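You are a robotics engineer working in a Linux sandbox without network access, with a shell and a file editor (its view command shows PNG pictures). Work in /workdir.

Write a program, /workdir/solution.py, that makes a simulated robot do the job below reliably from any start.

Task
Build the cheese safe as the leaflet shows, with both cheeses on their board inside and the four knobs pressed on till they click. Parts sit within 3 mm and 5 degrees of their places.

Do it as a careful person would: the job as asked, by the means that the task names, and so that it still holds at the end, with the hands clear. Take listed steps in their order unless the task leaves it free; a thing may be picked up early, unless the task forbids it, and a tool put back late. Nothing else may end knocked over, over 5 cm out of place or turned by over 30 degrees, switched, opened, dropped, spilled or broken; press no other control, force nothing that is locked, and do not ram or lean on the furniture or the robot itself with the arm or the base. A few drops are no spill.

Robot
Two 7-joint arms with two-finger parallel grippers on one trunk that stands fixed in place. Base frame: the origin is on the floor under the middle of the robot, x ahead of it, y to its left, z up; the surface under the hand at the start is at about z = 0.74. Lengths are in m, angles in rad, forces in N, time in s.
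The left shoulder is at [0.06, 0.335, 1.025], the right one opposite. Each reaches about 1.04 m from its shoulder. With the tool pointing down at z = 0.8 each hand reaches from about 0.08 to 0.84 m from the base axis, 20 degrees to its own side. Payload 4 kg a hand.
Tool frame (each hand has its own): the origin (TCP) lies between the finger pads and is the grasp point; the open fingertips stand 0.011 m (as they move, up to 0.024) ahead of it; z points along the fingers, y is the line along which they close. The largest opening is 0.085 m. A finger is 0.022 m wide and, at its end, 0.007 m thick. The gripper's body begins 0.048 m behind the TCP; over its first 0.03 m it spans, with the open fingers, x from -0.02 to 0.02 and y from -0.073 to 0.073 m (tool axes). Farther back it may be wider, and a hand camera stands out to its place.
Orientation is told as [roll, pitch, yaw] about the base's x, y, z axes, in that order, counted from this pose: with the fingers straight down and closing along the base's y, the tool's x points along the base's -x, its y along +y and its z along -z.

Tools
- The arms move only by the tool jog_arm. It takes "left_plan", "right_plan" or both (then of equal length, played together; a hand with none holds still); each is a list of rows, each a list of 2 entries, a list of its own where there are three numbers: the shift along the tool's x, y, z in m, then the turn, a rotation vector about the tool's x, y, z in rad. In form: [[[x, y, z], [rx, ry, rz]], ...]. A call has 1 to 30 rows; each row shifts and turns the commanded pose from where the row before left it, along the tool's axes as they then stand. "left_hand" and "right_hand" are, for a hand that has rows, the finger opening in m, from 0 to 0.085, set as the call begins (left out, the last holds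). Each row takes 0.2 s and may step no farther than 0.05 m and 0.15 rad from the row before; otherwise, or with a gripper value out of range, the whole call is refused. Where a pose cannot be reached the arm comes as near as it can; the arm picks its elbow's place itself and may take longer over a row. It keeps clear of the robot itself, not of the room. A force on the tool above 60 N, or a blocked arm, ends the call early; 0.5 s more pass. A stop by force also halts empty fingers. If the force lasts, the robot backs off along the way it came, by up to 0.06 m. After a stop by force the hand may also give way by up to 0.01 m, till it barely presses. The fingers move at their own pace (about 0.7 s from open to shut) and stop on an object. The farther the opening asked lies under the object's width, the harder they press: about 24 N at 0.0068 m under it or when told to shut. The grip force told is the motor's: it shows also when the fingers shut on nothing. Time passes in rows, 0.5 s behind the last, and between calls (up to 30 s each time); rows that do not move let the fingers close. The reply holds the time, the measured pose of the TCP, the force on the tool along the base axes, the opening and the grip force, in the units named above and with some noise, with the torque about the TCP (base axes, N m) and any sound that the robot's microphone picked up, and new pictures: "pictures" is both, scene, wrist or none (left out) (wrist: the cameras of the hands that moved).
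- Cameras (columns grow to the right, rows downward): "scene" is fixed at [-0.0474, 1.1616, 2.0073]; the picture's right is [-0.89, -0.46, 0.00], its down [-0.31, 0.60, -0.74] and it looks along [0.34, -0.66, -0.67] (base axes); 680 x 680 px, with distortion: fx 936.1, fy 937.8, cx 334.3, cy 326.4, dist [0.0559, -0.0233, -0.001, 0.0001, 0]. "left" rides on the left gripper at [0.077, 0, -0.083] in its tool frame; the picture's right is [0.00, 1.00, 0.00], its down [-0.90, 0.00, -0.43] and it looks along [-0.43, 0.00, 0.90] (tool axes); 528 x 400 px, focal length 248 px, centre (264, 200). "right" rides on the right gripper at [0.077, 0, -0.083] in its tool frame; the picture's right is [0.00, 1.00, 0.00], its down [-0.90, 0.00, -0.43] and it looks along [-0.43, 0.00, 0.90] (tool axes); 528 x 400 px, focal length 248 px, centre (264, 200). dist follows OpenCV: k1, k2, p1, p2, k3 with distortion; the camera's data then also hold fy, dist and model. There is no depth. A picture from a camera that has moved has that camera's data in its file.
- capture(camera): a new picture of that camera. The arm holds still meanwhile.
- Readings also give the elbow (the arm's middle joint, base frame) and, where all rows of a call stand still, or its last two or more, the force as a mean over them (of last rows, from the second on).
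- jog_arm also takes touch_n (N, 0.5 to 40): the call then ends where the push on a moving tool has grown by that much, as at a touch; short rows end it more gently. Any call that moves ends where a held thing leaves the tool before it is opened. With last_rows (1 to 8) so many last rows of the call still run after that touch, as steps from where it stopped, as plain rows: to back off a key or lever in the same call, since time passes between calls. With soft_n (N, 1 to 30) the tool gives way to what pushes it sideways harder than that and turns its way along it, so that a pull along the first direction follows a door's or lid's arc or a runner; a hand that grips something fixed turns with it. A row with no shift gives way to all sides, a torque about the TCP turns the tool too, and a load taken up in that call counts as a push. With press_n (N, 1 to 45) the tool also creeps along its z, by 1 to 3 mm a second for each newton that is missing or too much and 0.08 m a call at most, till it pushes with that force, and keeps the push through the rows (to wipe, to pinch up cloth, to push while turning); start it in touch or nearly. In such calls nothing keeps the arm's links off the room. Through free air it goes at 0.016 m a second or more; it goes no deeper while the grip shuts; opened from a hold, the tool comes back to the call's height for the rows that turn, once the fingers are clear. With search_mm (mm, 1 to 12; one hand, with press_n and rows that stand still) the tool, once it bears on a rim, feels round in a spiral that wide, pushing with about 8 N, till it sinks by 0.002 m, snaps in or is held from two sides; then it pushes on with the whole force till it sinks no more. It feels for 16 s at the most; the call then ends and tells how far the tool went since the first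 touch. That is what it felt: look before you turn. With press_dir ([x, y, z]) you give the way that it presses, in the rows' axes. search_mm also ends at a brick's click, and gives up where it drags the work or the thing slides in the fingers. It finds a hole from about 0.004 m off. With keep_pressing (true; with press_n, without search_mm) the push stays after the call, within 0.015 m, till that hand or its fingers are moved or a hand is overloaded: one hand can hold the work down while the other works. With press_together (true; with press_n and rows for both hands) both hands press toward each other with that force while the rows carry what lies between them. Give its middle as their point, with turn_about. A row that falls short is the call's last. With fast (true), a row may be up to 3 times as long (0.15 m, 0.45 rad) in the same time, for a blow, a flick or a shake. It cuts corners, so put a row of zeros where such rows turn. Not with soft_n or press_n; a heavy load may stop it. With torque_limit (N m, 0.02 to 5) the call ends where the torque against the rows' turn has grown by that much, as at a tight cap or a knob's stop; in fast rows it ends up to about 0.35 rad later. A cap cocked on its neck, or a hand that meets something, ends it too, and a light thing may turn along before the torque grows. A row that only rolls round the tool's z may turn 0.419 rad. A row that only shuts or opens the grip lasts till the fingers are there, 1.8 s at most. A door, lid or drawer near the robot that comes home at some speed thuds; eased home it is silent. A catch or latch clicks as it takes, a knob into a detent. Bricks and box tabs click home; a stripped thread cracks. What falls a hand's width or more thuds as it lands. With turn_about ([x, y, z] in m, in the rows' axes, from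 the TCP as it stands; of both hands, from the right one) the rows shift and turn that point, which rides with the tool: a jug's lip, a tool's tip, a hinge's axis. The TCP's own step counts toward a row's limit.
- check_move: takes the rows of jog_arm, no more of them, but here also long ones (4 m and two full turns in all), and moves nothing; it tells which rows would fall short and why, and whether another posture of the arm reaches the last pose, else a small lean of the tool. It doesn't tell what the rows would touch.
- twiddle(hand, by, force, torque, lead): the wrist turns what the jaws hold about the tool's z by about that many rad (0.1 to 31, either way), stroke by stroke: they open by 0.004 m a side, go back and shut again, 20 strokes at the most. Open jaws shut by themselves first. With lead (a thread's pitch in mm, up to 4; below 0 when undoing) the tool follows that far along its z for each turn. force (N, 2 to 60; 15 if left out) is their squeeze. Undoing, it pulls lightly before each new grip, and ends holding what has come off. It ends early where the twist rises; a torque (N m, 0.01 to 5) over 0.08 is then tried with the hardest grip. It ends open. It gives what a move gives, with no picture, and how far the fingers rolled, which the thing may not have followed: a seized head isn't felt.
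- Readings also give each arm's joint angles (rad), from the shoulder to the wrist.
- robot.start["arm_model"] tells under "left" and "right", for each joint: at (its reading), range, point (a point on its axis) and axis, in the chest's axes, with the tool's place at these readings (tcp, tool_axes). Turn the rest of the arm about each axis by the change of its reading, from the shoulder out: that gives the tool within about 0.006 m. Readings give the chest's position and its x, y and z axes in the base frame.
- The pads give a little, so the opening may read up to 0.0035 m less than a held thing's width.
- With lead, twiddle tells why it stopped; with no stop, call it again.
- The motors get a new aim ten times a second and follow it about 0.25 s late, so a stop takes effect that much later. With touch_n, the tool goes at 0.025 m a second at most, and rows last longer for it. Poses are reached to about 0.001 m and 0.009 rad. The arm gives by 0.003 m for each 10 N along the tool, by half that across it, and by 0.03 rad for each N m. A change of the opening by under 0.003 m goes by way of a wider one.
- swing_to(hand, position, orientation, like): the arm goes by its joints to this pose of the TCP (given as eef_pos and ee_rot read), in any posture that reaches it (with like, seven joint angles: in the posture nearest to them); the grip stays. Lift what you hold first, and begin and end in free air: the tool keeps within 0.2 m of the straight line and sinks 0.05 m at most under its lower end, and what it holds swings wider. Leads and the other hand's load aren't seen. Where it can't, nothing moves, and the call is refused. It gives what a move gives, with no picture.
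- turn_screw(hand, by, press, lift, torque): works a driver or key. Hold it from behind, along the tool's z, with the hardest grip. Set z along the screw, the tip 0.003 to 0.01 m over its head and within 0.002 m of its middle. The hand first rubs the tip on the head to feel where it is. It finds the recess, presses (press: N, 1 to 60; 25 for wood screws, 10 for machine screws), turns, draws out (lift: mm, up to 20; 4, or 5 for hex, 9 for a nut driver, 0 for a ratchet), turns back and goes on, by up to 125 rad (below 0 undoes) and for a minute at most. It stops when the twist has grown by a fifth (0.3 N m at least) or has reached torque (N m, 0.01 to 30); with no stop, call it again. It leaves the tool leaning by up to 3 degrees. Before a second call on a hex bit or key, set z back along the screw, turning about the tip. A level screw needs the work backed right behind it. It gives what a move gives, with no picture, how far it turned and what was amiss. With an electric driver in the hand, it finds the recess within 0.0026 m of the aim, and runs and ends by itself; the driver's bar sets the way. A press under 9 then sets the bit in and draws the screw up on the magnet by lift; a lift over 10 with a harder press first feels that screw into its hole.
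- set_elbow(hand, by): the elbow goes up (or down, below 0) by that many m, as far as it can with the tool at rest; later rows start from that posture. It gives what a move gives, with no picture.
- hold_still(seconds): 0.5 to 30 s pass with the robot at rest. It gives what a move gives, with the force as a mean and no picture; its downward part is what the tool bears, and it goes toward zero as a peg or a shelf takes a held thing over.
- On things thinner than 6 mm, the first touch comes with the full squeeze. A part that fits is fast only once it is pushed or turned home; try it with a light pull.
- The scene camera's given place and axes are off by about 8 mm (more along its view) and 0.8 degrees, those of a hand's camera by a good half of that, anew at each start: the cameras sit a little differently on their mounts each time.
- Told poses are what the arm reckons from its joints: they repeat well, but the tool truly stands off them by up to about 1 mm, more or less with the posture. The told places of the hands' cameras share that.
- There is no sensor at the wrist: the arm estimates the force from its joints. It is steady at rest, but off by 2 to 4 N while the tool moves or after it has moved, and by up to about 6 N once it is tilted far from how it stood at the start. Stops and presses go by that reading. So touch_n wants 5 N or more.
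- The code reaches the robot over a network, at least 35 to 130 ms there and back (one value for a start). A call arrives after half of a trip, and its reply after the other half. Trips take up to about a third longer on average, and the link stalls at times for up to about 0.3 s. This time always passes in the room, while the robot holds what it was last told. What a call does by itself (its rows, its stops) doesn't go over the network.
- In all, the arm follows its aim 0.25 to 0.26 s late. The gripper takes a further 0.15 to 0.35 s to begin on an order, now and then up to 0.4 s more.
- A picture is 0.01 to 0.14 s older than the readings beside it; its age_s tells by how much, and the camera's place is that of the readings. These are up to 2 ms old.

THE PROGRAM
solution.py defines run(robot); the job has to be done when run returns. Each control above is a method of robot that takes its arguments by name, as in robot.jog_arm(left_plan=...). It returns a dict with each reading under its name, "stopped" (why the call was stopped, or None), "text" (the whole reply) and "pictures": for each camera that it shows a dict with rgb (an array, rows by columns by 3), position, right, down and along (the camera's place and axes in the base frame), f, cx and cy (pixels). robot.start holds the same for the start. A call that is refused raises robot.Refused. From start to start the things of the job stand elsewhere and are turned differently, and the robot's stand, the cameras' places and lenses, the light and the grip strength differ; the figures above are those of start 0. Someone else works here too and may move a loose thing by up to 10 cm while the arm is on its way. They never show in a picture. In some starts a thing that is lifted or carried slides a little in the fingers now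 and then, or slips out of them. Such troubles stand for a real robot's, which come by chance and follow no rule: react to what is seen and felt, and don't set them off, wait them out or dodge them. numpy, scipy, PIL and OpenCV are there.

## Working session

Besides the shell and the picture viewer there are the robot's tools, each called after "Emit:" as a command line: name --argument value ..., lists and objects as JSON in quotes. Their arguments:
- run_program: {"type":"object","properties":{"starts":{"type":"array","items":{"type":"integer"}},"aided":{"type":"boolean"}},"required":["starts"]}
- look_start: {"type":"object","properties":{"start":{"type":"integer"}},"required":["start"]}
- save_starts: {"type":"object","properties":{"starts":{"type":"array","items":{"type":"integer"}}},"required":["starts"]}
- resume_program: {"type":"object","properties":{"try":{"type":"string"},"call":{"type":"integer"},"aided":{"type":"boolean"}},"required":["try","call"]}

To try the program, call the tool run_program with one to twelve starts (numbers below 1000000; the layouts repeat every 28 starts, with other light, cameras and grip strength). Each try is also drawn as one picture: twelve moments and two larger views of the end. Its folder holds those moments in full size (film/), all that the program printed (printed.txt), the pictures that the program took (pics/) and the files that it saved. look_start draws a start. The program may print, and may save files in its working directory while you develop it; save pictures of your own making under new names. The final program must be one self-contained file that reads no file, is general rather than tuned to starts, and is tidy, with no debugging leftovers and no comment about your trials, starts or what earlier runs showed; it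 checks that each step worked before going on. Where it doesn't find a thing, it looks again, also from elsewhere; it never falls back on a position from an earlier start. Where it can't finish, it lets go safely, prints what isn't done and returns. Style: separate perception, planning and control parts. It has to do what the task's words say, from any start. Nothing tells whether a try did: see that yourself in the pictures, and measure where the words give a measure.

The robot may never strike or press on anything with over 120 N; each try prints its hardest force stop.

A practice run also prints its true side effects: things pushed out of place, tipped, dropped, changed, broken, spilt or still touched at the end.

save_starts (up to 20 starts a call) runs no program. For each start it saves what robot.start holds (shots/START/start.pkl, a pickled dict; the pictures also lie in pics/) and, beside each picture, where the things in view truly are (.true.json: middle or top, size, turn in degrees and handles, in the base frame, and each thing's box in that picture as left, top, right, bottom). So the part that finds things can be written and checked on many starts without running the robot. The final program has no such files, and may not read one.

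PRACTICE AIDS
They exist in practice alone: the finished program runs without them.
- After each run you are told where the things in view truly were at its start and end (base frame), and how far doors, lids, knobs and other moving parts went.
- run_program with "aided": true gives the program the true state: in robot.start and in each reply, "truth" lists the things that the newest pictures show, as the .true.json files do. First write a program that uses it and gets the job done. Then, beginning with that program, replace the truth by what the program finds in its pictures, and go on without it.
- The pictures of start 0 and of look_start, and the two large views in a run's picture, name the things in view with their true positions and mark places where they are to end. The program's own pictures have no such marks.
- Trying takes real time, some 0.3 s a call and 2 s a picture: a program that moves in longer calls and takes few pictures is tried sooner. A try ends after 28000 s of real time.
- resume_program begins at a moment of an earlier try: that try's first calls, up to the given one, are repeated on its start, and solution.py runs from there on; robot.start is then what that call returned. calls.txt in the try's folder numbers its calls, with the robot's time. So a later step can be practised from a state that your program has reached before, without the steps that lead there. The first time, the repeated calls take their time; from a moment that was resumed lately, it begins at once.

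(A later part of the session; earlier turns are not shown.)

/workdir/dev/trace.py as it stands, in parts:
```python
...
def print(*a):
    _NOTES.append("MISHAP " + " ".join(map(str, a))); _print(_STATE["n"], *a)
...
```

```bash
cd /workdir; ls runs/018_start57/film; for r in 57 74 75 80; do echo $r $(ls runs/018_start$r/film); grep -A9 "^PLAN \(short\|long\)" runs/018_start$r/notes.txt | grep -v fit | grep -o " t[0-9]* " | tr -d '\n' ; echo; grep "INSERT \(short\|long\)" -B3 runs/018_start$r/notes.txt | grep -o " t[0-9]* " | tr -d '\n'; echo; done; python - <<'E'
import json,glob
for s in range(0,28,3):
    j=json.load(open(glob.glob(f'/workdir/shots/{s}/pics/*scene.json')[0]));print(s,j)
E
```

```text
00_0s.png
01_34s.png
02_73s.png
03_116s.png
04_150s.png
05_188s.png
06_247s.png
07_308s.png
08_390s.png
09_459s.png
10_574s.png
11_681s.png
57 00_0s.png 01_34s.png 02_73s.png 03_116s.png 04_150s.png 05_188s.png 06_247s.png 07_308s.png 08_390s.png 09_459s.png 10_574s.png 11_681s.png
 t352  t356  t361  t370  t370  t396  t398  t398  t403  t404  t433  t436  t437  t439  t465  t468  t469  t471 
 t390  t423  t457  t488 
74 00_0s.png 01_35s.png 02_75s.png 03_126s.png 04_161s.png 05_206s.png 06_257s.png 07_323s.png 08_401s.png 09_498s.png 10_620s.png 11_759s.png
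 t371  t375  t380  t388  t390  t417  t420  t421  t423  t447  t459  t460  t465  t466  t495  t498  t499  t501 
 t410  t442  t485  t517 
75 00_0s.png 01_34s.png 02_74s.png 03_136s.png 04_194s.png 05_257s.png 06_328s.png 07_413s.png 08_516s.png 09_683s.png 10_845s.png 11_997s.png
 t413  t416  t417  t419  t446  t448  t449  t451  t477  t480  t481  t483  t557  t558  t564  t564  t567 
 t438  t469  t517  t584 
80 00_0s.png 01_35s.png 02_74s.png 03_128s.png 04_166s.png 05_214s.png 06_292s.png 07_364s.png 08_452s.png 09_562s.png 10_717s.png 11_845s.png
 t355  t358  t359  t361  t382  t384  t385  t390  t391  t418  t420  t421  t423  t446  t449  t450  t452 
 t377  t411  t440  t468 
0 {'position': [-0.0474, 1.1616, 2.0073], 'right': [-0.8895, -0.457, 0.0], 'down': [-0.3072, 0.5981, -0.7402], 'along': [0.3383, -0.6584, -0.6724], 'f': 936.1, 'cx': 334.3, 'cy': 326.4, 'fy': 937.8, 'dist': [0.0559, -0.0233, -0.001, 0.0001, 0], 'model': 'radial', 'age_s': 0.101}
3 {'position': [0.0728, 0.6287, 2.0315], 'right': [-0.8738, -0.4863, 0.0], 'down': [-0.4023, 0.723, -0.5616], 'along': [0.2731, -0.4907, -0.8274], 'f': 936.1, 'cx': 334.3, 'cy': 326.4, 'fy': 937.8, 'dist': [0.0559, -0.0233, -0.001, 0.0001, 0], 'model': 'radial', 'age_s': 0.022}
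6 {'position': [0.1352, -0.2968, 2.1778], 'right': [0.3296, -0.9441, 0.0], 'down': [-0.8981, -0.3136, -0.3084], 'along': [0.2912, 0.1017, -0.9513], 'f': 822.7, 'cx': 334.3, 'cy': 326.4, 'fy': 824.2, 'dist': [0.0559, -0.0233, -0.001, 0.0001, 0], 'model': 'radial', 'age_s': 0.023}
9 {'position': [0.183, -0.0352, 1.9064], 'right': [0.0105, -0.9999, 0.0], 'down': [-0.9568, -0.01, -0.2905], 'along': [0.2905, 0.003, -0.9569], 'f': 735.1, 'cx': 334.3, 'cy': 326.4, 'fy': 736.4, 'dist': [0.0559, -0.0233, -0.001, 0.0001, 0], 'model': 'radial', 'age_s': 0.041}
12 {'position': [0.1685, -0.862, 1.4031], 'right': [0.835, -0.5502, 0.0], 'down': [-0.3052, -0.4631, -0.8321], 'along': [0.4578, 0.6948, -0.5547], 'f': 673.5, 'cx': 334.3, 'cy': 326.4, 'fy': 674.7, 'dist': [0.0559, -0.0233, -0.001, 0.0001, 0], 'model': 'radial', 'age_s': 0.073}
15 {'position': [0.3797, 0.0041, 1.8559], 'right': [-0.2709, -0.9626, 0.0], 'down': [-0.9463, 0.2663, -0.1836], 'along': [0.1767, -0.0497, -0.983], 'f': 656.7, 'cx': 334.3, 'cy': 326.4, 'fy': 657.8, 'dist': [0.0559, -0.0233, -0.001, 0.0001, 0], 'model': 'radial', 'age_s': 0.034}
18 {'position': [0.2557, 1.117, 1.5897], 'right': [-0.9617, -0.2741, 0.0], 'down': [-0.1584, 0.5558, -0.8161], 'along': [0.2237, -0.7848, -0.578], 'f': 936.1, 'cx': 334.3, 'cy': 326.4, 'fy': 937.8, 'dist': [0.0559, -0.0233, -0.001, 0.0001, 0], 'model': 'radial', 'age_s': 0.039}
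21 {'position': [0.1657, 0.2338, 2.1427], 'right': [-0.635, -0.7725, 0.0], 'down': [-0.7163, 0.5888, -0.3744], 'along': [0.2893, -0.2378, -0.9272], 'f': 936.1, 'cx': 334.3, 'cy': 326.4, 'fy': 937.8, 'dist': [0.0559, -0.0233, -0.001, 0.0001, 0], 'model': 'radial', 'age_s': 0.113}
24 {'position': [0.3662, 0.1345, 1.859], 'right': [-0.5785, -0.8157, 0.0], 'down': [-0.7676, 0.5444, -0.3383], 'along': [0.276, -0.1957, -0.941], 'f': 760.5, 'cx': 334.3, 'cy': 326.4, 'fy': 761.9, 'dist': [0.0559, -0.0233, -0.001, 0.0001, 0], 'model': 'radial', 'age_s': 0.049}
27 {'position': [0.286, -0.768, 1.529], 'right': [0.9446, -0.3281, 0.0], 'down': [-0.2469, -0.7109, -0.6585], 'along': [0.2161, 0.6221, -0.7525], 'f': 689.1, 'cx': 334.3, 'cy': 326.4, 'fy': 690.3, 'dist': [0.0559, -0.0233, -0.001, 0.0001, 0], 'model': 'radial', 'age_s': 0.041}
```

```bash
cd /workdir/dev; wc -l src/*; cat build.sh; cat src/00_head.py src/10_geometry.py src/20_shapes.py
```

```text
   29 src/00_head.py
  118 src/10_geometry.py
  206 src/20_shapes.py
  460 src/30_perception.py
   82 src/40_linkage.py
  288 src/45_planner.py
   86 src/50_control.py
  401 src/60_job.py
 1670 total
#!/bin/bash
# build.sh            -> dev build with tracing;  build.sh RUN UPTO -> dev build that replays;  build.sh final
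cd /workdir
cat dev/src/*.py > solution.py
if [ "$1" != final ]; then
  if [ -n "$1" ]; then echo "_RESUME = ('$1', $2)" >> solution.py; else echo "_RESUME = ()" >> solution.py; fi
  cat dev/trace.py >> solution.py
fi
python -c "import ast;ast.parse(open('solution.py').read())" && wc -l solution.py
"""Builds the cheese safe in the leaflet's order: board, cheeses, posts, short and long panels, roof, knobs.

The file has five parts: the geometry of the things, perception (hand cameras only), planning
(grasps and paths), control (arm motions) and the job itself. Lengths are in m, angles in rad,
and a pose is a 4 x 4 matrix. A thing's frame has its origin under its middle and z pointing up.
"""
import itertools
import re
from dataclasses import dataclass
from functools import cached_property, lru_cache
from typing import NamedTuple

import cv2
import numpy as np
from scipy import ndimage
from scipy.optimize import least_squares
from scipy.spatial.transform import Rotation

MM = 1e-3
DEG = np.pi / 180
X, Y, Z = np.eye(3)


class Mishap(Exception):
    """A step didn't go as planned; stray is the thing, if any, that has to be searched for."""

    def __init__(self, text, stray=None):
        super().__init__(text)
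        self.stray = stray


# ======================================================================================
# Geometry
# ======================================================================================

def turn(vector):
    """The rotation matrix of a rotation vector."""
    return cv2.Rodrigues(np.asarray(vector, float))[0]


def turn_vector(matrix):
    return Rotation.from_matrix(matrix).as_rotvec()


def pose(position=(0, 0, 0), rotation=np.eye(3)):
    result = np.eye(4)
    result[:3, :3], result[:3, 3] = rotation, position
    return result


def upright(x=0.0, y=0.0, z=0.0, yaw=0.0):
    return pose((x, y, z), turn(yaw * Z))


def hand_pose(position, heading, pitch=0.0):
    """The tool pointing down, its camera on the side of the heading and its fingers leaning that way by pitch."""
    return pose(position, turn(heading * Z) @ turn(-pitch * Y) @ np.diag([1.0, -1, -1]))


def twist(six):
    """The pose given by a shift and a rotation vector."""
    return pose(six[:3], turn(six[3:]))


def inverse(frame):
    return np.linalg.inv(frame)


def apply(frame, points):
    return np.asarray(points) @ frame[:3, :3].T + frame[:3, 3]


def shifted(frame, shift):
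    return pose(frame[:3, 3] + shift, frame[:3, :3])


def turned(frame, vector, pivot):
    """The frame turned by a rotation vector about a point, both given in the outer frame."""
    rotation = turn(vector)
    return pose(pivot + rotation @ (frame[:3, 3] - pivot), rotation @ frame[:3, :3])


def between(a, b, share):
    """The pose that share of the way from a to b."""
    rotation = a[:3, :3] @ turn(share * turn_vector(a[:3, :3].T @ b[:3, :3]))
    return pose(a[:3, 3] + share * (b[:3, 3] - a[:3, 3]), rotation)


def gap(a, b):
    """Distance and angle between two poses."""
    return np.linalg.norm(a[:3, 3] - b[:3, 3]), np.linalg.norm(turn_vector(a[:3, :3].T @ b[:3, :3]))


def stepped(path, length, angle):
    """The poses along a path after its first, no farther apart than that length and angle."""
    steps = []
    for a, b in zip(path, path[1:]):
        count = int(np.ceil(max(np.divide(gap(a, b), (length, angle))) + 1e-9))
        steps += [between(a, b, (index + 1) / count) for index in range(count)]
    return steps


def yaw_of(frame):
    return np.arctan2(frame[1, 0] - frame[0, 1], frame[0, 0] + frame[1, 1])


def tilt_of(frame):
    return np.arccos(np.clip(frame[2, 2], -1, 1))


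def wrapped(angle):
    return (angle + np.pi) % (2 * np.pi) - np.pi


def unit(vectors):
    return vectors / np.maximum(np.linalg.norm(vectors, axis=-1, keepdims=True), 1e-12)


def box_corners(box):
    return np.array(list(itertools.product(*box.T)))


def box_points(boxes, step):
    """Points spread over the faces of the boxes, which are rows of their lowest and highest corner."""
    clouds = [np.empty((0, 3))]
    for low, high in boxes:
        ticks = [np.linspace(a, b, int(np.ceil((b - a) / step)) + 1) for a, b in zip(low, high)]
        grid = np.stack(np.meshgrid(*ticks), -1).reshape(-1, 3)
        clouds.append(grid[(np.isclose(grid, low) | np.isclose(grid, high)).any(axis=1)])
    return np.vstack(clouds)


def box_distance(boxes, points, most=0.05):
    """Distance of the nearest point to the nearest box, up to that much; below zero when it is inside."""
    near = (points > boxes[:, 0].min(axis=0) - most) & (points < boxes[:, 1].max(axis=0) + most)
    points = points[near.all(axis=1), None]
    outside = np.maximum(boxes[:, 0] - points, points - boxes[:, 1])
    return (np.linalg.norm(np.maximum(outside, 0), axis=2) + np.minimum(outside.max(axis=2), 0)).min(initial=most)


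def blocked(boxes, points, eye, grow):
    """Which points are hidden from the eye by the boxes, grown by a margin."""
    rays = (eye - points)[:, None]
    rays = np.where(np.abs(rays) < 1e-9, 1e-9, rays)
    low, high = (boxes[:, 0] - grow - points[:, None]) / rays, (boxes[:, 1] + grow - points[:, None]) / rays
    enter, leave = np.minimum(low, high).max(axis=2), np.maximum(low, high).min(axis=2)
    return ((enter < leave) & (leave > 0) & (enter < 0.9)).any(axis=1)


# ======================================================================================
# The things (their measures are in mm)
# ======================================================================================

def span(x, y, z):
    """A box as rows of its lowest and highest corner; a single number stands for a centred width."""
    return np.array([(-side / 2, side / 2) if np.isscalar(side) else sorted(side) for side in (x, y, z)]).T


def rectangle(length, width, x=0.0, y=0.0):
    return np.array([(-1, -1), (1, -1), (1, 1), (-1, 1)]) * (length / 2, width / 2) + (x, y)


def line(start, end):
    """Samples along an edge, as rows of point and direction."""
    start, end = np.asarray(start, float), np.asarray(end, float)
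    length = np.linalg.norm(end - start)
    count = int(np.clip(round(length / 5), 3, 20))
    inset = min(1.5 / length, 0.25)
    share = inset + (1 - 2 * inset) * (np.arange(count) + 0.5) / count
    return np.c_[start + share[:, None] * (end - start), np.tile((end - start) / length, (count, 1))]


def loop(corners):
    return np.vstack([line(a, b) for a, b in zip(corners, np.roll(corners, -1, axis=0))])


def level(polygon, z):
    return loop(np.c_[polygon, np.full(len(polygon), z)])


def prism(polygon, bottom, top):
    uprights = [line((*corner, bottom), (*corner, top)) for corner in polygon]
    return np.vstack([level(polygon, bottom), level(polygon, top), *uprights])


def ring(x, y, z, radius, count=16):
    angle = np.arange(count) * 2 * np.pi / count
    cos, sin = np.cos(angle), np.sin(angle)
    return np.c_[x + radius * cos, y + radius * sin, np.full(count, z), -sin, cos, np.zeros(count)]


def arc(r, z, width, height, start, end):
    """Profile rows (r, z, outward normal) along an ellipse; the angles are those of the normal, in degrees."""
    angle = np.arange(start, end + 0.1, 1.5) * DEG
    cos, sin = np.cos(angle), np.sin(angle)
    scale = np.maximum(np.hypot(width * cos, height * sin), 1e-9)
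    return np.c_[r + width ** 2 * cos / scale, z + height ** 2 * sin / scale, cos, sin]


def wall(r, bottom, top):
    return np.array([(r, z, 1, 0) for z in np.arange(bottom + 1, top - 0.5, 1.0)])


class Shape:
    """How a thing is built: boxes of a material each, sharp edges, and a turned part with its profile."""

    def __init__(self, solids=(), edges=(), lathe=None, symmetry=2, skin=None):
        self.squares, self.symmetry = len(solids), symmetry
        self.profile, self.hoops = np.empty((0, 4)), np.empty((0, 3))
        if lathe:
            r, z = np.vstack(lathe[1:]).T[:2]
            solids = [*solids, (lathe[0], span(2 * r.max(), 2 * r.max(), (z.min(), z.max())))]
            self.profile = np.vstack(lathe[1:]) * (MM, MM, 1, 1)
            self.hoops = np.vstack([ring(0, 0, *at, 12)[:, :3] for at in zip(z[::15], r[::15])]) * MM
        self.materials = [material for material, _ in solids]
        self.boxes = np.array([box for _, box in solids]) * MM
        self.edges = np.vstack([np.empty((0, 6)), *edges]) * (MM, MM, MM, 1, 1, 1)
        self.skin = np.vstack([box_points(self.boxes[:self.squares], 11 * MM), self.hoops]) if skin is None else skin * MM
        self.centre = (self.boxes[:, 0].min(axis=0) + self.boxes[:, 1].max(axis=0)) / 2
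        self.size = self.boxes[:, 1].max(axis=0) - self.boxes[:, 0].min(axis=0)

    def outline(self, eye):
        """The edge samples that the thing itself doesn't hide from the point eye."""
        edges, rim = self.edges, self.rim(eye)
        return np.vstack([edges[~blocked(self.boxes, edges[:, :3], eye, -0.2 * MM)],
                          rim[~blocked(self.boxes[:self.squares], rim[:, :3], eye, -0.2 * MM)]])

    def rim(self, eye):
        """Samples along the line where the turned part meets its background, about 2 mm apart."""
        r, z, out, up = self.profile.T
        cosine = (r * out + up * (z - eye[2])) / (out * max(np.hypot(*eye[:2]), 0.1 * np.abs(eye[2])) + 1e-12)
        grazed = np.abs(cosine) < 1
        spread = np.arccos(cosine[grazed])
        angle = np.arctan2(eye[1], eye[0]) + np.r_[spread, -spread]
        r, z, out, up = np.tile(self.profile[grazed], (2, 1)).T
        points = np.c_[r * np.cos(angle), r * np.sin(angle), z]
        rays = eye - points
        directions = unit(np.cross(np.c_[out * np.cos(angle), out * np.sin(angle), up], rays))
        share = (self.profile[:, 1] - z[:, None]) / (rays[:, 2:] + 1e-9)
        passing = np.linalg.norm(points[:, None, :2] + share[..., None] * rays[:, None, :2], axis=2)
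        samples = np.c_[points, directions][~(passing < self.profile[:, 0] - 0.3 * MM).any(axis=1)]
        return samples[np.unique(np.round(samples[:, :3] / (2 * MM)), axis=0, return_index=True)[1]]


def post_shape():
    """A square post with a tenon below, a dowel on top and grooves in its +x and +y faces."""
    half, slot, floor = 10.9, 3.7, 5.0
    section = [(-half, -half), (half, -half), (half, -slot), (floor, -slot), (floor, slot), (half, slot),
               (half, half), (slot, half), (slot, floor), (-slot, floor), (-slot, half), (-half, half)]
    uprights = [line((*corner, 16), (*corner, 106)) for corner in section if half in np.abs(corner)]
    shoulders = [line((*corner, 16), (*corner * inward, 16))
                 for corner in rectangle(2 * half, 2 * half) for inward in ((0.6, 1), (1, 0.6))]
    return Shape([("green", span(2 * half, 2 * half, (16, 106))), (None, span(13, 13, (0, 16)))],
                 [level(section, 106), prism(rectangle(13, 13), 0, 16), *uprights, *shoulders],
                 (None, wall(4.4, 106, 124), arc(2.4, 124, 2, 3, 0, 90)), symmetry=1)


def panel_shape(length):
    """A wooden frame round a gauze."""
    window = rectangle(length - 24, 64, 0, 44)
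    return Shape([("light", span(length, 6, (76, 88))), (None, span(length, 6, (0, 76)))],
                 [prism(rectangle(length, 6), 0, 88), *[loop(np.insert(window, 1, y, axis=1)) for y in (-3, 3)]])


def leaflet_shape():
    """A sheet that leans back along x; it is found by where its white foot meets the table."""
    slope = np.array([np.cos(60 * DEG), 0, np.sin(60 * DEG)])
    sheet = [up * slope + side * Y for up, side in rectangle(297, 420, 148.5)]
    skin = [up * slope + side * Y for up in np.linspace(0, 297, 21) for side in np.linspace(-210, 210, 29)]
    return Shape([("white", span((0, 12), 420, (-1, 0))), ("table", span((-12, 0), 420, (-1, 0)))], [loop(sheet)],
                 symmetry=1, skin=np.array(skin))


CORNERS = rectangle(160, 112)
POST_HOLES = (-75, -25, 25, 75)
PANEL_SLOTS = {-60: 100, -20: 100, 20: 148, 60: 148}
BASE_TOP, RACK_FLOOR, TENON, POST_TOP, PLATE = 29, 8, 16, 106, 9

BASE = Shape([("dark", span(206, 158, (0, BASE_TOP)))],
             [prism(rectangle(206, 158), 0, BASE_TOP), *[level(rectangle(15, 15, *at), BASE_TOP) for at in CORNERS]])
BOARD = Shape([("light", span(124, 72, (0, 8))), (None, span(14, 44, (8, 36)))], [prism(rectangle(124, 72), 0, 8)])
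CHEESE = Shape(lathe=("white", arc(18.4, 14.8, 3.9, 14.8, -90, 90)), symmetry=0)
POST = post_shape()
PANELS = {length: panel_shape(length) for length in (100, 148)}
ROOF = Shape([("green", span(200, 150, (0, PLATE)))],
             [prism(rectangle(200, 150), 0, PLATE), *[ring(*at, PLATE, 5.25) for at in CORNERS]],
             ("dark", arc(13.4, PLATE, 0.01, 0.01, -90, 0), arc(8, 34.5, 7.9, 7, -45, 0), arc(8, 34.5, 7.9, 7.5, 0, 90)))
KNOB = Shape(lathe=("dark", arc(9.3, 0, 0.01, 0.01, -90, 0), wall(9.3, 0, 12),
                    arc(0, 18.7, 11.4, 8, -45, 0), arc(0, 18.7, 11.4, 7.3, 0, 90)), symmetry=0)
POST_RACK = Shape([("grey", span(200, 48, (0, 24)))],
                  [prism(rectangle(200, 48), 0, 24), *[level(rectangle(15, 15, x), 24) for x in POST_HOLES]])
PANEL_RACK = Shape([("grey", span(174, 150, (0, 24)))], [prism(rectangle(174, 150), 0, 24)], symmetry=1)
LEAFLET = leaflet_shape()

FINGERTIP, FINGER_LINK = 24 * MM, 57 * MM


def fingertip(opening):
    """How far the fingertips stand ahead of the TCP."""
    return FINGERTIP - FINGER_LINK + np.sqrt(FINGER_LINK ** 2 - (opening / 2 - 6.4 * MM) ** 2)


def finger_boxes(opening):
    """The fingers, their links and the palm, in the tool frame."""
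    half, tip = opening / 2 / MM, fingertip(opening) / MM
    finger = [(22, (half, half + 8), (tip - 38, tip)), (15, (half, half + 12), (tip - 38, tip - 8)),
              (16, (half, half + 17), (tip - 46, tip - 36))]
    for share in (0, 0.2, 0.4):
        y, z = half + 8 - share * (half - 5), tip - 46 - share * (tip + 30)
        finger += [(36, (y - 5, y + 6), (z - 7, z + 5)), (18, (y, y + 22 + 55 * share), (z - 7, z + 3))]
    fingers = [span(x, np.multiply(y, side), z) for x, y, z in finger for side in (-1, 1)]
    return np.array([*fingers, span(44, 80, (-78, -55))]) * MM


@lru_cache(maxsize=64)
def hand_boxes(opening):
    """All the room that a hand takes up, with its camera and wrist."""
    body = [span(40, 146, (-78, -48)), span((-56, 45), 146, (-140, -78)), span((40, 100), 44, (-125, -66)),
            span(110, 110, (-370, -140))]
    return np.vstack([finger_boxes(opening), np.array(body) * MM])


@dataclass(eq=False)
class Thing:
    name: str
    shape: Shape
    pose: np.ndarray
    holder: "Thing" = None

    @property
    def centre(self):
        return apply(self.pose, self.shape.centre)

    @property
    def skin(self):
        return apply(self.pose, self.shape.skin)

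    def moved(self, change):
        return Thing(self.name, self.shape, change @ self.pose)


def kit(height):
    """The things of the job as they rest at first, in groups that stand together, each round the z axis."""
    def single(name, shape):
        return [Thing(name, shape, upright(z=height))]

    posts, panels = single("post rack", POST_RACK), single("panel rack", PANEL_RACK)
    foot = height + RACK_FLOOR * MM
    posts += [Thing("post", POST, upright(x * MM, 0, foot), posts[0]) for x in POST_HOLES]
    panels += [Thing("short panel" if length == 100 else "long panel", PANELS[length], upright(0, y * MM, foot), panels[0])
               for y, length in PANEL_SLOTS.items()]
    return [single("base", BASE), single("roof", ROOF), panels, single("board", BOARD), posts, single("leaflet", LEAFLET),
            *[single("cheese", CHEESE) for _ in range(2)], *[single("knob", KNOB) for _ in range(4)]]
```

```bash
cd /workdir/dev; cat src/30_perception.py
```

```text
# ======================================================================================
# Perception
# ======================================================================================

# Each material as soft ranges of hue (degrees), saturation and value, with the table's colour as the standard.
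TABLE_COLOUR = np.array([1.0, 0.85, 0.42])
MATERIALS = {
    "table": ((37, 40, 55, 60), (0.2, 0.3, 1, 2), (0.2, 0.35, 9, 10)),
    "dark": ((-60, -40, 26, 34), (0.03, 0.1, 1, 2), (0.03, 0.08, 0.65, 0.95)),
    "light": ((18, 24, 38, 41), (0.15, 0.25, 1, 2), (0.45, 0.7, 9, 10)),
    "grey": ((15, 22, 38, 41), (0.1, 0.2, 1, 2), (0.1, 0.25, 0.85, 1.1)),
    "green": ((50, 60, 180, 200), (0.05, 0.12, 1, 2), (0.03, 0.1, 9, 10)),
    "white": ((-99, -98, 70, 110), (-2, -1, 0.18, 0.3), (0.45, 0.7, 9, 10)),
}

# How far a thing may be from where it is thought to be: shifts, then turns, along a frame's axes.
ON_TABLE = np.array([6 * MM, 6 * MM, 0.5 * MM, 3e-3, 3e-3, 5 * DEG])
UNMOVED = np.array([1.5 * MM, 1.5 * MM, 0.5 * MM, 3e-3, 3e-3, 0.5 * DEG])
SEATED = np.array([0.7 * MM, 0.7 * MM, 0.5 * MM, 6e-3, 6e-3, 2 * DEG])
ASKEW = np.array([3 * MM, 3 * MM, 3 * MM, 0.04, 0.04, 4 * DEG])
ROUGHLY = np.array([9 * MM, 9 * MM, 7 * MM, 4e-3, 4e-3, 3 * DEG])
HELD = np.array([1 * MM, 0.7 * MM, 0.7 * MM, 5e-3, 8e-3, 5e-3])
ROLLED = np.array([1 * MM, 0.7 * MM, 1 * MM, 0.06, 0.02, 5e-3])
SLID = np.array([4 * MM, 0.7 * MM, 5 * MM, 8e-3, 0.1, 5e-3])
MOUNT = np.array([5 * MM, 5 * MM, 9 * MM, 9e-3, 9e-3, 9e-3])
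FOUND = 0.4


def sample(image, pixels):
    """The image at a two-dimensional array of pixel places."""
    return cv2.remap(image, pixels.astype(np.float32), None, cv2.INTER_LINEAR, borderMode=cv2.BORDER_REPLICATE)


class Camera:
    """What is learnt of a hand camera: how it sits off its told place, and its colour cast."""

    def __init__(self):
        self.mount = np.eye(4)
        self.balance = None

    def balance_on(self, rgb):
        red, green, blue = colours = rgb[::4, ::4].reshape(-1, 3).T
        yellow = (blue < 0.62 * green) & (red < 1.32 * green) & (red > 0.95 * green) & (green > 50)
        if not yellow.any():
            raise Mishap("the table isn't in sight")
        self.balance = (TABLE_COLOUR / np.median(colours[:, yellow], axis=1)).astype(np.float32)


class View:
    """A picture of a hand camera, with the place it was taken from and the fingers that stand in it."""

    def __init__(self, picture, camera, tool, opening):
        self.rgb = picture["rgb"].astype(np.float32)
        self.camera, self.tool, self.hand = camera, tool, finger_boxes(opening)
        axes = np.array([picture["right"], picture["down"], picture["along"]]).T
        self.told = pose(picture["position"], turn(turn_vector(axes)))
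        self.focal, self.middle = picture["f"], np.array([picture["cx"], picture["cy"]]) - 0.5
        self.size = np.array(self.rgb.shape[1::-1])
        if camera.balance is None:
            camera.balance_on(self.rgb)

    @property
    def pose(self):
        return self.told @ self.camera.mount

    @property
    def eye(self):
        return self.pose[:3, 3]

    def project(self, points):
        local = apply(inverse(self.pose), points)
        return local[..., :2] / np.maximum(local[..., 2:], MM) * self.focal + self.middle

    def rays(self, pixels):
        return np.insert((pixels - self.middle) / self.focal, 2, 1, axis=-1) @ self.pose[:3, :3].T

    def framed(self, pixels):
        return ((pixels > 2) & (pixels < self.size - 3)).all(axis=-1)

    def shows(self, points, things=()):
        """Which points lie in the picture with neither the hand nor one of the things before them."""
        seen = self.framed(self.project(points))
        for frame, boxes, grow in [(self.tool, self.hand, MM)] + [(t.pose, t.shape.boxes, -0.2 * MM) for t in things]:
            into = inverse(frame)
            seen[seen] = ~blocked(boxes, apply(into, points[seen]), apply(into, self.eye), grow)
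        return seen

    def open_pixels(self, things):
        """1 where the picture is taken up neither by the hand nor by one of the things."""
        pixels = np.stack(np.meshgrid(*[np.arange(3, side - 3, 6) for side in self.size]), -1)
        seen = self.shows(self.eye + self.rays(pixels).reshape(-1, 3) * 0.2).reshape(pixels.shape[:2])
        mask = cv2.resize(seen.astype(np.float32), tuple(self.size))
        for thing in things:
            ahead = thing.skin[(thing.skin - self.eye) @ self.pose[:3, 2] > 0.02]
            if len(ahead):
                cv2.fillConvexPoly(mask, cv2.convexHull(self.project(ahead).round().astype(np.int32)), 0)
        return cv2.erode(mask, np.ones((5, 5)))

    @cached_property
    def materials(self):
        """For each material, how much each pixel looks like it."""
        balanced = cv2.GaussianBlur(self.rgb, (0, 0), 0.7) * self.camera.balance
        hue, saturation, value = cv2.split(cv2.cvtColor(balanced, cv2.COLOR_RGB2HSV))
        channels = (np.where(hue > 280, hue - 360, hue), saturation, value)
        return {name: np.prod([np.interp(channel, limits, (0, 1, 1, 0)) for channel, limits in zip(channels, ranges)],
                              axis=0).astype(np.float32) for name, ranges in MATERIALS.items()}


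class Chart:
    """The materials that some views show in level planes over a rectangle, leaving out the known things."""

    CELL = 3 * MM

    def __init__(self, views, low, high, known=()):
        self.views = [(view, view.open_pixels(known)) for view in views]
        self.grid = np.stack(np.meshgrid(*[np.arange(a, b, self.CELL) for a, b in zip(low, high)]), -1)

    def layer(self, material, z):
        total, weight = 0, 0.3
        for view, open_pixels in self.views:
            pixels = view.project(np.insert(self.grid, 2, z, axis=-1))
            seen = view.framed(pixels) * sample(open_pixels, pixels)
            total, weight = total + seen * sample(view.materials[material], pixels), weight + seen
        return (total / weight).astype(np.float32)

    def table(self, z):
        """The outline of the table top, as a rectangle."""
        yellow = cv2.morphologyEx((self.layer("table", z) > 0.5).astype(np.uint8), cv2.MORPH_OPEN, np.ones((3, 3)))
        labels = ndimage.label(yellow)[0]
        sizes = np.bincount(labels.ravel(), yellow.ravel())
        return cv2.boxPoints(cv2.minAreaRect(self.grid[sizes[labels] > 0.25 * sizes.max()].astype(np.float32)))

    def stencils(self, things):
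        """For each material and height: plus on the top faces of the things, minus on a band round them."""
        half = int(max(np.abs(thing.skin[:, :2]).max() for thing in things) / self.CELL) + 6
        faces = []
        for thing in things:
            for index, (material, box) in enumerate(zip(thing.shape.materials, thing.shape.boxes)):
                square = index < thing.shape.squares
                points = apply(thing.pose, box_corners(box) if square else thing.shape.hoops)
                hull = cv2.convexHull(np.round((points[:, :2] / self.CELL + half) * 16).astype(np.int32))
                mask = cv2.fillConvexPoly(np.zeros((2 * half + 1, 2 * half + 1), np.uint8), hull, 1, shift=4)
                height = points[:, 2].max() - (0 if square else np.ptp(points[:, 2]) / 3)
                faces.append((material, round(height, 3), mask))
        stencils = {}
        for key in {face[:2] for face in faces if face[0]}:
            own = np.max([mask for *face, mask in faces if tuple(face) == key], axis=0)
            above = np.max([mask * (z > key[1]) for _, z, mask in faces], axis=0)
            inside, band = own > above, cv2.dilate(own, np.ones((9, 9))) > own
            if inside.any():
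                stencils[key] = (inside / inside.sum() - band / band.sum()).astype(np.float32)
        return stencils

    def search(self, things, yaws):
        """The places that suit a group of things which stands round the z axis: (score, move), the best first."""
        layers, scores = {}, []
        for yaw in yaws:
            stencils = self.stencils([thing.moved(upright(yaw=yaw)) for thing in things])
            layers.update({key: self.layer(*key) for key in stencils if key not in layers})
            scores.append(np.mean([cv2.filter2D(layers[key], -1, stencil, borderType=cv2.BORDER_CONSTANT)
                                   for key, stencil in stencils.items()], axis=0))
        best, which = np.max(scores, axis=0), np.argmax(scores, axis=0)
        peaks = map(tuple, np.argwhere((best == ndimage.maximum_filter(best, 9)) & (best > 0.15)))
        places = [(best[at], upright(*self.grid[at], 0, yaws[which[at]])) for at in peaks]
        return sorted(places, key=lambda place: -place[0])


class Edges:
    """The edges that a view should show of some things, and the picture's contrast across each sample of them."""

    STEP = 0.5

    def __init__(self, view, things, others, reach):
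        self.view = view
        rows = [np.empty((0, 6))]
        for thing in things:
            local = thing.shape.outline(apply(inverse(thing.pose), view.eye))
            points = apply(thing.pose, local[:, :3])
            seen = view.shows(points, [other for other in (*things, *others) if other is not thing])
            rows.append(np.c_[points, local[:, 3:] @ thing.pose[:3, :3].T][seen])
        self.points, directions = np.hsplit(np.vstack(rows), 2)
        pixels = view.project(self.points)
        along = unit(view.project(self.points + 1e-4 * directions) - pixels)
        across = along[:, ::-1] * (-1, 1)
        rarity = 1 / np.maximum(np.sum(np.abs(along @ along.T) > 0.87, axis=1), 8)
        self.weights = rarity * len(rarity) / max(rarity.sum(), 1e-9)
        self.slopes = np.stack([np.sum((view.project(self.points + 1e-5 * axis) - pixels) * across, axis=1) / 1e-5
                                for axis in (X, Y, Z)], axis=1)
        self.offsets = np.arange(-np.ceil(reach) - 1, np.ceil(reach) + 1.1, self.STEP)
        self.contrast = np.zeros((len(pixels), len(self.offsets)))
        if len(pixels):
            lines = pixels[:, None] + self.offsets[:, None] * across[:, None]
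            colours = sum(sample(view.rgb, lines + shift * along[:, None]) for shift in (-1.5, -0.5, 0.5, 1.5)) / 4
            change = ndimage.gaussian_filter1d(colours, 1.2, axis=1, order=1) / self.STEP
            self.contrast = np.linalg.norm(change, axis=2) * view.framed(lines)
        self.crests = np.zeros_like(self.contrast)
        left, middle, right = self.contrast[:, :-2], self.contrast[:, 1:-1], self.contrast[:, 2:]
        self.crests[:, 1:-1] = ((middle >= left) & (middle > right)) * middle ** 2 / (middle ** 2 + 8 ** 2)

    def jacobian(self, frame):
        """How the samples move across their edges, in pixels, as the things shift and turn along a frame's axes."""
        return np.c_[self.slopes @ frame[:3, :3], np.cross(self.points - frame[:3, 3], self.slopes) @ frame[:3, :3]]

    def nearest(self, expected, width):
        """For each sample the offset of the best edge near the expected offset, and how far it is trusted."""
        trust = self.crests * np.exp(-0.5 * ((self.offsets - expected[:, None]) / width) ** 2)
        rows, index = np.arange(len(trust)), np.clip(trust.argmax(axis=1), 1, len(self.offsets) - 2)
        left, middle, right = (self.contrast[rows, index + step] for step in (-1, 0, 1))
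        fine = np.clip(0.5 * (left - right) / np.minimum(left - 2 * middle + right, -1e-9), -1, 1)
        return self.offsets[index] + self.STEP * fine, trust[rows, index]


def best_step(edges, jacobians, slack):
    """The step on a grid over the loosest directions that lays the most samples on edges."""
    pixels = 2 * slack * np.sqrt(np.mean(np.vstack(jacobians) ** 2, axis=0))
    counts = np.clip(np.round(pixels / 1.5), 0, 8).astype(int)
    counts[np.argsort(pixels)[:2]] = 0
    while np.prod(2 * counts + 1) > 6000:
        counts[np.argmin(np.where(counts > 0, pixels / np.maximum(counts, 1), np.inf))] -= 1
    grid = np.array(list(itertools.product(*[np.arange(-n, n + 1) / max(n, 1) for n in counts])))
    blur = max(np.max(pixels / np.maximum(counts, 1) * (counts > 0)) / 2, 0.75)
    score = 0
    for edge, jacobian in zip(edges, jacobians):
        near = np.exp(-0.5 * ((edge.offsets[:, None] - edge.offsets) / blur) ** 2)
        chance = np.minimum(edge.crests @ near, 1)
        chance[:, [0, -1]] = 0
        index = np.round((jacobian @ (2 * slack * grid).T - edge.offsets[0]) / edge.STEP).astype(int)
        score = score + edge.weights @ np.take_along_axis(chance, np.clip(index, 0, len(edge.offsets) - 1), axis=1)
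    return 2 * slack * grid[np.argmax(score * (1 - 0.03 * np.sum(grid ** 2, axis=1)))]


def settle_on_edges(edges, jacobians, slack, drift, widths):
    """The step that lays the samples on their edges, by least squares; drift is how far things have come already."""
    step, weight = np.zeros(len(slack)), min(1, 25 * len(slack) / sum(len(edge.points) for edge in edges))
    for width in widths:
        normal, pull = np.diag(slack ** -2.0), -drift / slack ** 2
        for edge, jacobian in zip(edges, jacobians):
            offsets, trust = edge.nearest(jacobian @ step, width)
            trust = trust * weight
            normal, pull = normal + jacobian.T @ (trust[:, None] * jacobian), pull + jacobian.T @ (trust * offsets)
        step = np.linalg.solve(normal, pull)
    return step


@dataclass
class Fit:
    """How things have to move to lie on their edges, the share of samples that then do, and their number."""
    change: np.ndarray
    support: float
    samples: int

    @property
    def good(self):
        return self.samples >= 25 and self.support > FOUND

    @property
    def bad(self):
        return self.samples >= 25 and self.support <= FOUND


def fit(things, views, others, frame, slack, start=np.eye(4)):
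    """Fits things, as one rigid group, to the edges in some views, after moving them and their frame by start."""
    drift, change = np.zeros(6), start
    size = max(np.linalg.norm(thing.skin - frame[:3, 3], axis=1).max() for thing in things)
    for widths in (None, (2, 1.5, 1, 1), (1, 0.7, 0.7, 0.7)):
        moved, edges = [thing.moved(change) for thing in things], []
        for view in views:
            scale = view.focal / np.linalg.norm(moved[0].centre - view.eye)
            reach = 4 if widths else min(2.5 * scale * (slack[:3].max() + size * slack[3:].max()) + 3, 60)
            edges.append(Edges(view, moved, others, reach))
        samples = sum(len(edge.points) for edge in edges)
        if samples < 8:
            return Fit(np.eye(4), 0, samples)
        jacobians = [edge.jacobian(change @ frame) for edge in edges]
        step = settle_on_edges(edges, jacobians, slack, drift, widths) if widths else best_step(edges, jacobians, slack)
        drift, change = drift + step, change @ frame @ twist(step) @ inverse(frame)
    support = sum(edge.weights @ edge.nearest(jacobian @ step, 0.8)[1] for edge, jacobian in zip(edges, jacobians))
    return Fit(change, support / samples, samples)


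def calibrate(camera, views, groups):
    """Finds how a camera sits on its hand from groups of things seen from several sides; gives the groups' heights."""
    slack = np.r_[MOUNT, np.tile(ROUGHLY * (1, 1, 0.5, 1, 1, 1), len(groups))]
    frames = [group[0].pose for group in groups]
    camera.mount, sightings = np.eye(4), []
    for view, (index, group) in itertools.product(views, enumerate(groups)):
        found = fit(group, [view], sum(groups[:index] + groups[index + 1:], []), frames[index], ROUGHLY)
        if found.samples >= 60 and found.support > FOUND:
            sightings.append((view, index, inverse(view.told) @ found.change @ frames[index]))

    def placed(drift):
        return twist(drift[:6]), [frame @ twist(step) for frame, step in zip(frames, drift[6:].reshape(-1, 6))]

    def misfit(drift):
        mount, poses = placed(drift)
        errors = [(view.told @ mount @ seen - poses[index])[:3] * (0.06, 0.06, 0, 1) for view, index, seen in sightings]
        return np.r_[np.ravel(errors) / MM, drift / slack]

    drift = least_squares(misfit, np.zeros(len(slack)), loss="soft_l1", x_scale=slack).x
    for widths in ((2, 2, 1.5, 1), (1, 0.7, 0.7)):
        camera.mount, poses = placed(drift)
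        moved = [[thing.moved(now @ inverse(was)) for thing in group] for group, now, was in zip(groups, poses, frames)]
        edges, jacobians = [], []
        for view, index, _ in sightings:
            edges.append(Edges(view, moved[index], sum(moved[:index] + moved[index + 1:], []), 5))
            jacobian = np.zeros((len(edges[-1].points), len(groups) + 1, 6))
            jacobian[:, 0], jacobian[:, index + 1] = -edges[-1].jacobian(view.pose), edges[-1].jacobian(poses[index])
            jacobians.append(jacobian.reshape(-1, len(slack)))
        drift = drift + settle_on_edges(edges, jacobians, slack, drift, widths)
    camera.mount, poses = placed(drift)
    return [poses[index][2, 3] for _, index, _ in sightings]


class Bench:
    """What is known of the table and of the things on it."""

    AREA = (0.25, -0.9), (1.15, 0.7)

    def __init__(self):
        self.height = 0.74
        self.outline = None
        self.things = []

    def named(self, *names):
        return [thing for thing in self.things if thing.name in names]

    def family(self, thing):
        """A thing and all that it carries."""
        return [thing] + [member for other in self.things if other.holder is thing for member in self.family(other)]

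    def besides(self, *things):
        return [other for other in self.things if other not in things]

    def move(self, thing, change):
        for member in self.family(thing):
            member.pose = change @ member.pose

    def margin(self, point):
        """How far a point lies inside the table's outline."""
        return cv2.pointPolygonTest(self.outline, (float(point[0]), float(point[1])), True)

    def places(self, group, views, known, area=AREA):
        """Where the colours suggest that a group of things stands, as it now rests: (score, move), the best first."""
        leader = group[0]
        home = upright(*-leader.centre[:2])
        turns = leader.shape.symmetry if len(group) == 1 and tilt_of(leader.pose) < 0.1 else 1
        yaws = np.arange(0, 360 / turns, 6) * DEG if turns else [0]
        places = Chart(views, *area, known).search([thing.moved(home) for thing in group], yaws)
        return [(score, move @ home) for score, move in places if self.margin(move[:2, 3]) > 0]

    def find(self, group, views, known, area=AREA):
        """The best fit of a group of things among the places that suit its colours."""
        places = self.places(group, views, known, area)[:5]
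        best, merit = Fit(np.eye(4), 0, 0), 0
        for score, move in places:
            if score > max(merit, 0.6 * places[0][0]):
                moved = [thing.moved(move) for thing in group]
                slack = np.maximum(ON_TABLE, np.r_[moved[0].shape.size[:2] / 20, np.zeros(4)])
                found = fit(moved, views, known, upright(*moved[0].centre, yaw_of(moved[0].pose)), slack)
                if score * found.support > merit:
                    best, merit = Fit(found.change @ move, found.support, found.samples), score * found.support
        return best

    def face_grooves(self, post, views):
        """Turns a post's model by quarter turns till its grooves lie where the views show dark strips."""
        strip = np.array([(11, 0, z) for z in range(30, 101, 10)] + [(8, 0, POST_TOP + 0.1)] * 3) * MM
        darkness = np.zeros(4)
        for quarter, view in itertools.product(range(4), views):
            frame = post.pose @ upright(yaw=quarter * np.pi / 2)
            points = apply(frame, strip[:, None] + np.outer((-7.2, 0, 7.2), Y) * MM)
            seen = view.shows(points.reshape(-1, 3), self.things).reshape(-1, 3).all(axis=1)
            pixels = view.project(points)
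            left, middle, right = np.log(sample(view.rgb, pixels).sum(axis=2) + 20).T
            width = np.linalg.norm(pixels[:, 0] - pixels[:, 2], axis=1)
            darkness[quarter] += np.sum(seen * width * (np.clip(np.minimum(left, right) - middle, 0, 0.5) - 0.15))
        post.pose = post.pose @ upright(yaw=np.argmax(darkness + np.roll(darkness, -1)) * np.pi / 2)

    def discover(self, views):
        """Calibrates the cameras and finds all things in the views; tells which it can't find."""
        self.things, self.outline = [], Chart(views, *self.AREA).table(self.height)
        landmarks = []
        for group in kit(self.height)[:5]:
            for _, move in self.places(group, views, sum(landmarks, []))[:1]:
                landmarks.append([thing.moved(move) for thing in group])
        own_views = {view.camera: [other for other in views if other.camera is view.camera] for view in views}
        self.height = np.median(sum([calibrate(camera, own, landmarks) for camera, own in own_views.items()], []))
        missing = []
        for group in kit(self.height):
            found = self.find(group, views, self.things)
            if found.support < FOUND:
                missing.append(group[0].name)
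                continue
            self.things += group
            self.move(group[0], found.change)
        for post in self.named("post"):
            self.face_grooves(post, views)
        return missing

    def track(self, thing, views):
        """Refits a thing, with all that it carries, near where it is thought to be."""
        if thing.holder is None and tilt_of(thing.pose) < 0.1:
            self.move(thing, upright(*thing.pose[:2, 3], self.height, yaw_of(thing.pose)) @ inverse(thing.pose))
        group = self.family(thing)
        near, far = (fit(group, views, self.besides(*group), thing.pose, slack)
                     for slack in ((SEATED, ASKEW) if thing.holder else (UNMOVED, ON_TABLE)))
        return self.accept(thing, near, far)

    def track_held(self, thing, view, pads):
        """Refits a thing that may have turned between the pads, or slid down."""
        firm = fit([thing], [view], [], pads, ROLLED if thing.shape is KNOB else HELD)
        sunk = pose(-7 * MM * Z)
        slid = fit([thing.moved(sunk)], [view], [], pads, SLID)
        return self.accept(thing, firm, Fit(slid.change @ sunk, slid.support, slid.samples))

    def accept(self, thing, likely, unlikely):
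        """Moves a thing by the likely fit, unless the other one is clearly better; gives the chosen fit."""
        found = unlikely if unlikely.good and unlikely.support > likely.support + 0.1 else likely
        if found.good:
            self.move(thing, found.change)
        return found

    def track_guide(self, guide, drawn, view):
        """Refits a part that guides another, starting from its drawn place, if enough of it is in view."""
        change = drawn @ inverse(guide.pose)
        found = fit([guide.moved(change)], [view], self.besides(guide), drawn, SEATED)
        if found.good and found.samples >= 40:
            guide.pose = found.change @ drawn

    def relocate(self, thing, views, distance):
        """Searches the views for a thing that has been moved by up to that distance; tells whether it is found."""
        group = self.family(thing)
        reach = distance + np.linalg.norm(thing.shape.size[:2]) / 2
        found = self.find(group, views, self.besides(*group), (thing.centre[:2] - reach, thing.centre[:2] + reach))
        if found.support > FOUND:
            self.move(thing, found.change)
        return found.support > FOUND

    def refind(self, thing, views, distance=0.13):
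        """Searches the views for a thing that has been moved or has fallen; tells whether it is found."""
        if thing.holder:
            if not self.refind(thing.holder, views, distance):
                return False
            if self.track(thing, views).good:
                return True
        elif abs(thing.skin[:, 2].min() - self.height) < 3 * MM and self.track(thing, views).good:
            return True
        before = thing.pose
        self.move(thing, upright(*thing.pose[:2, 3], self.height, yaw_of(thing.pose)) @ inverse(before))
        if self.relocate(thing, views, distance):
            thing.holder = None
            return True
        self.move(thing, before @ inverse(thing.pose))
        return False

    def review(self, views):
        """Brings all that stands on the table up to date; tells which things it can't find."""
        strays = [thing for thing in self.things if thing.holder is None and self.track(thing, views).bad]
        return [thing.name for thing in strays if not self.refind(thing, views, 0.5)]
```

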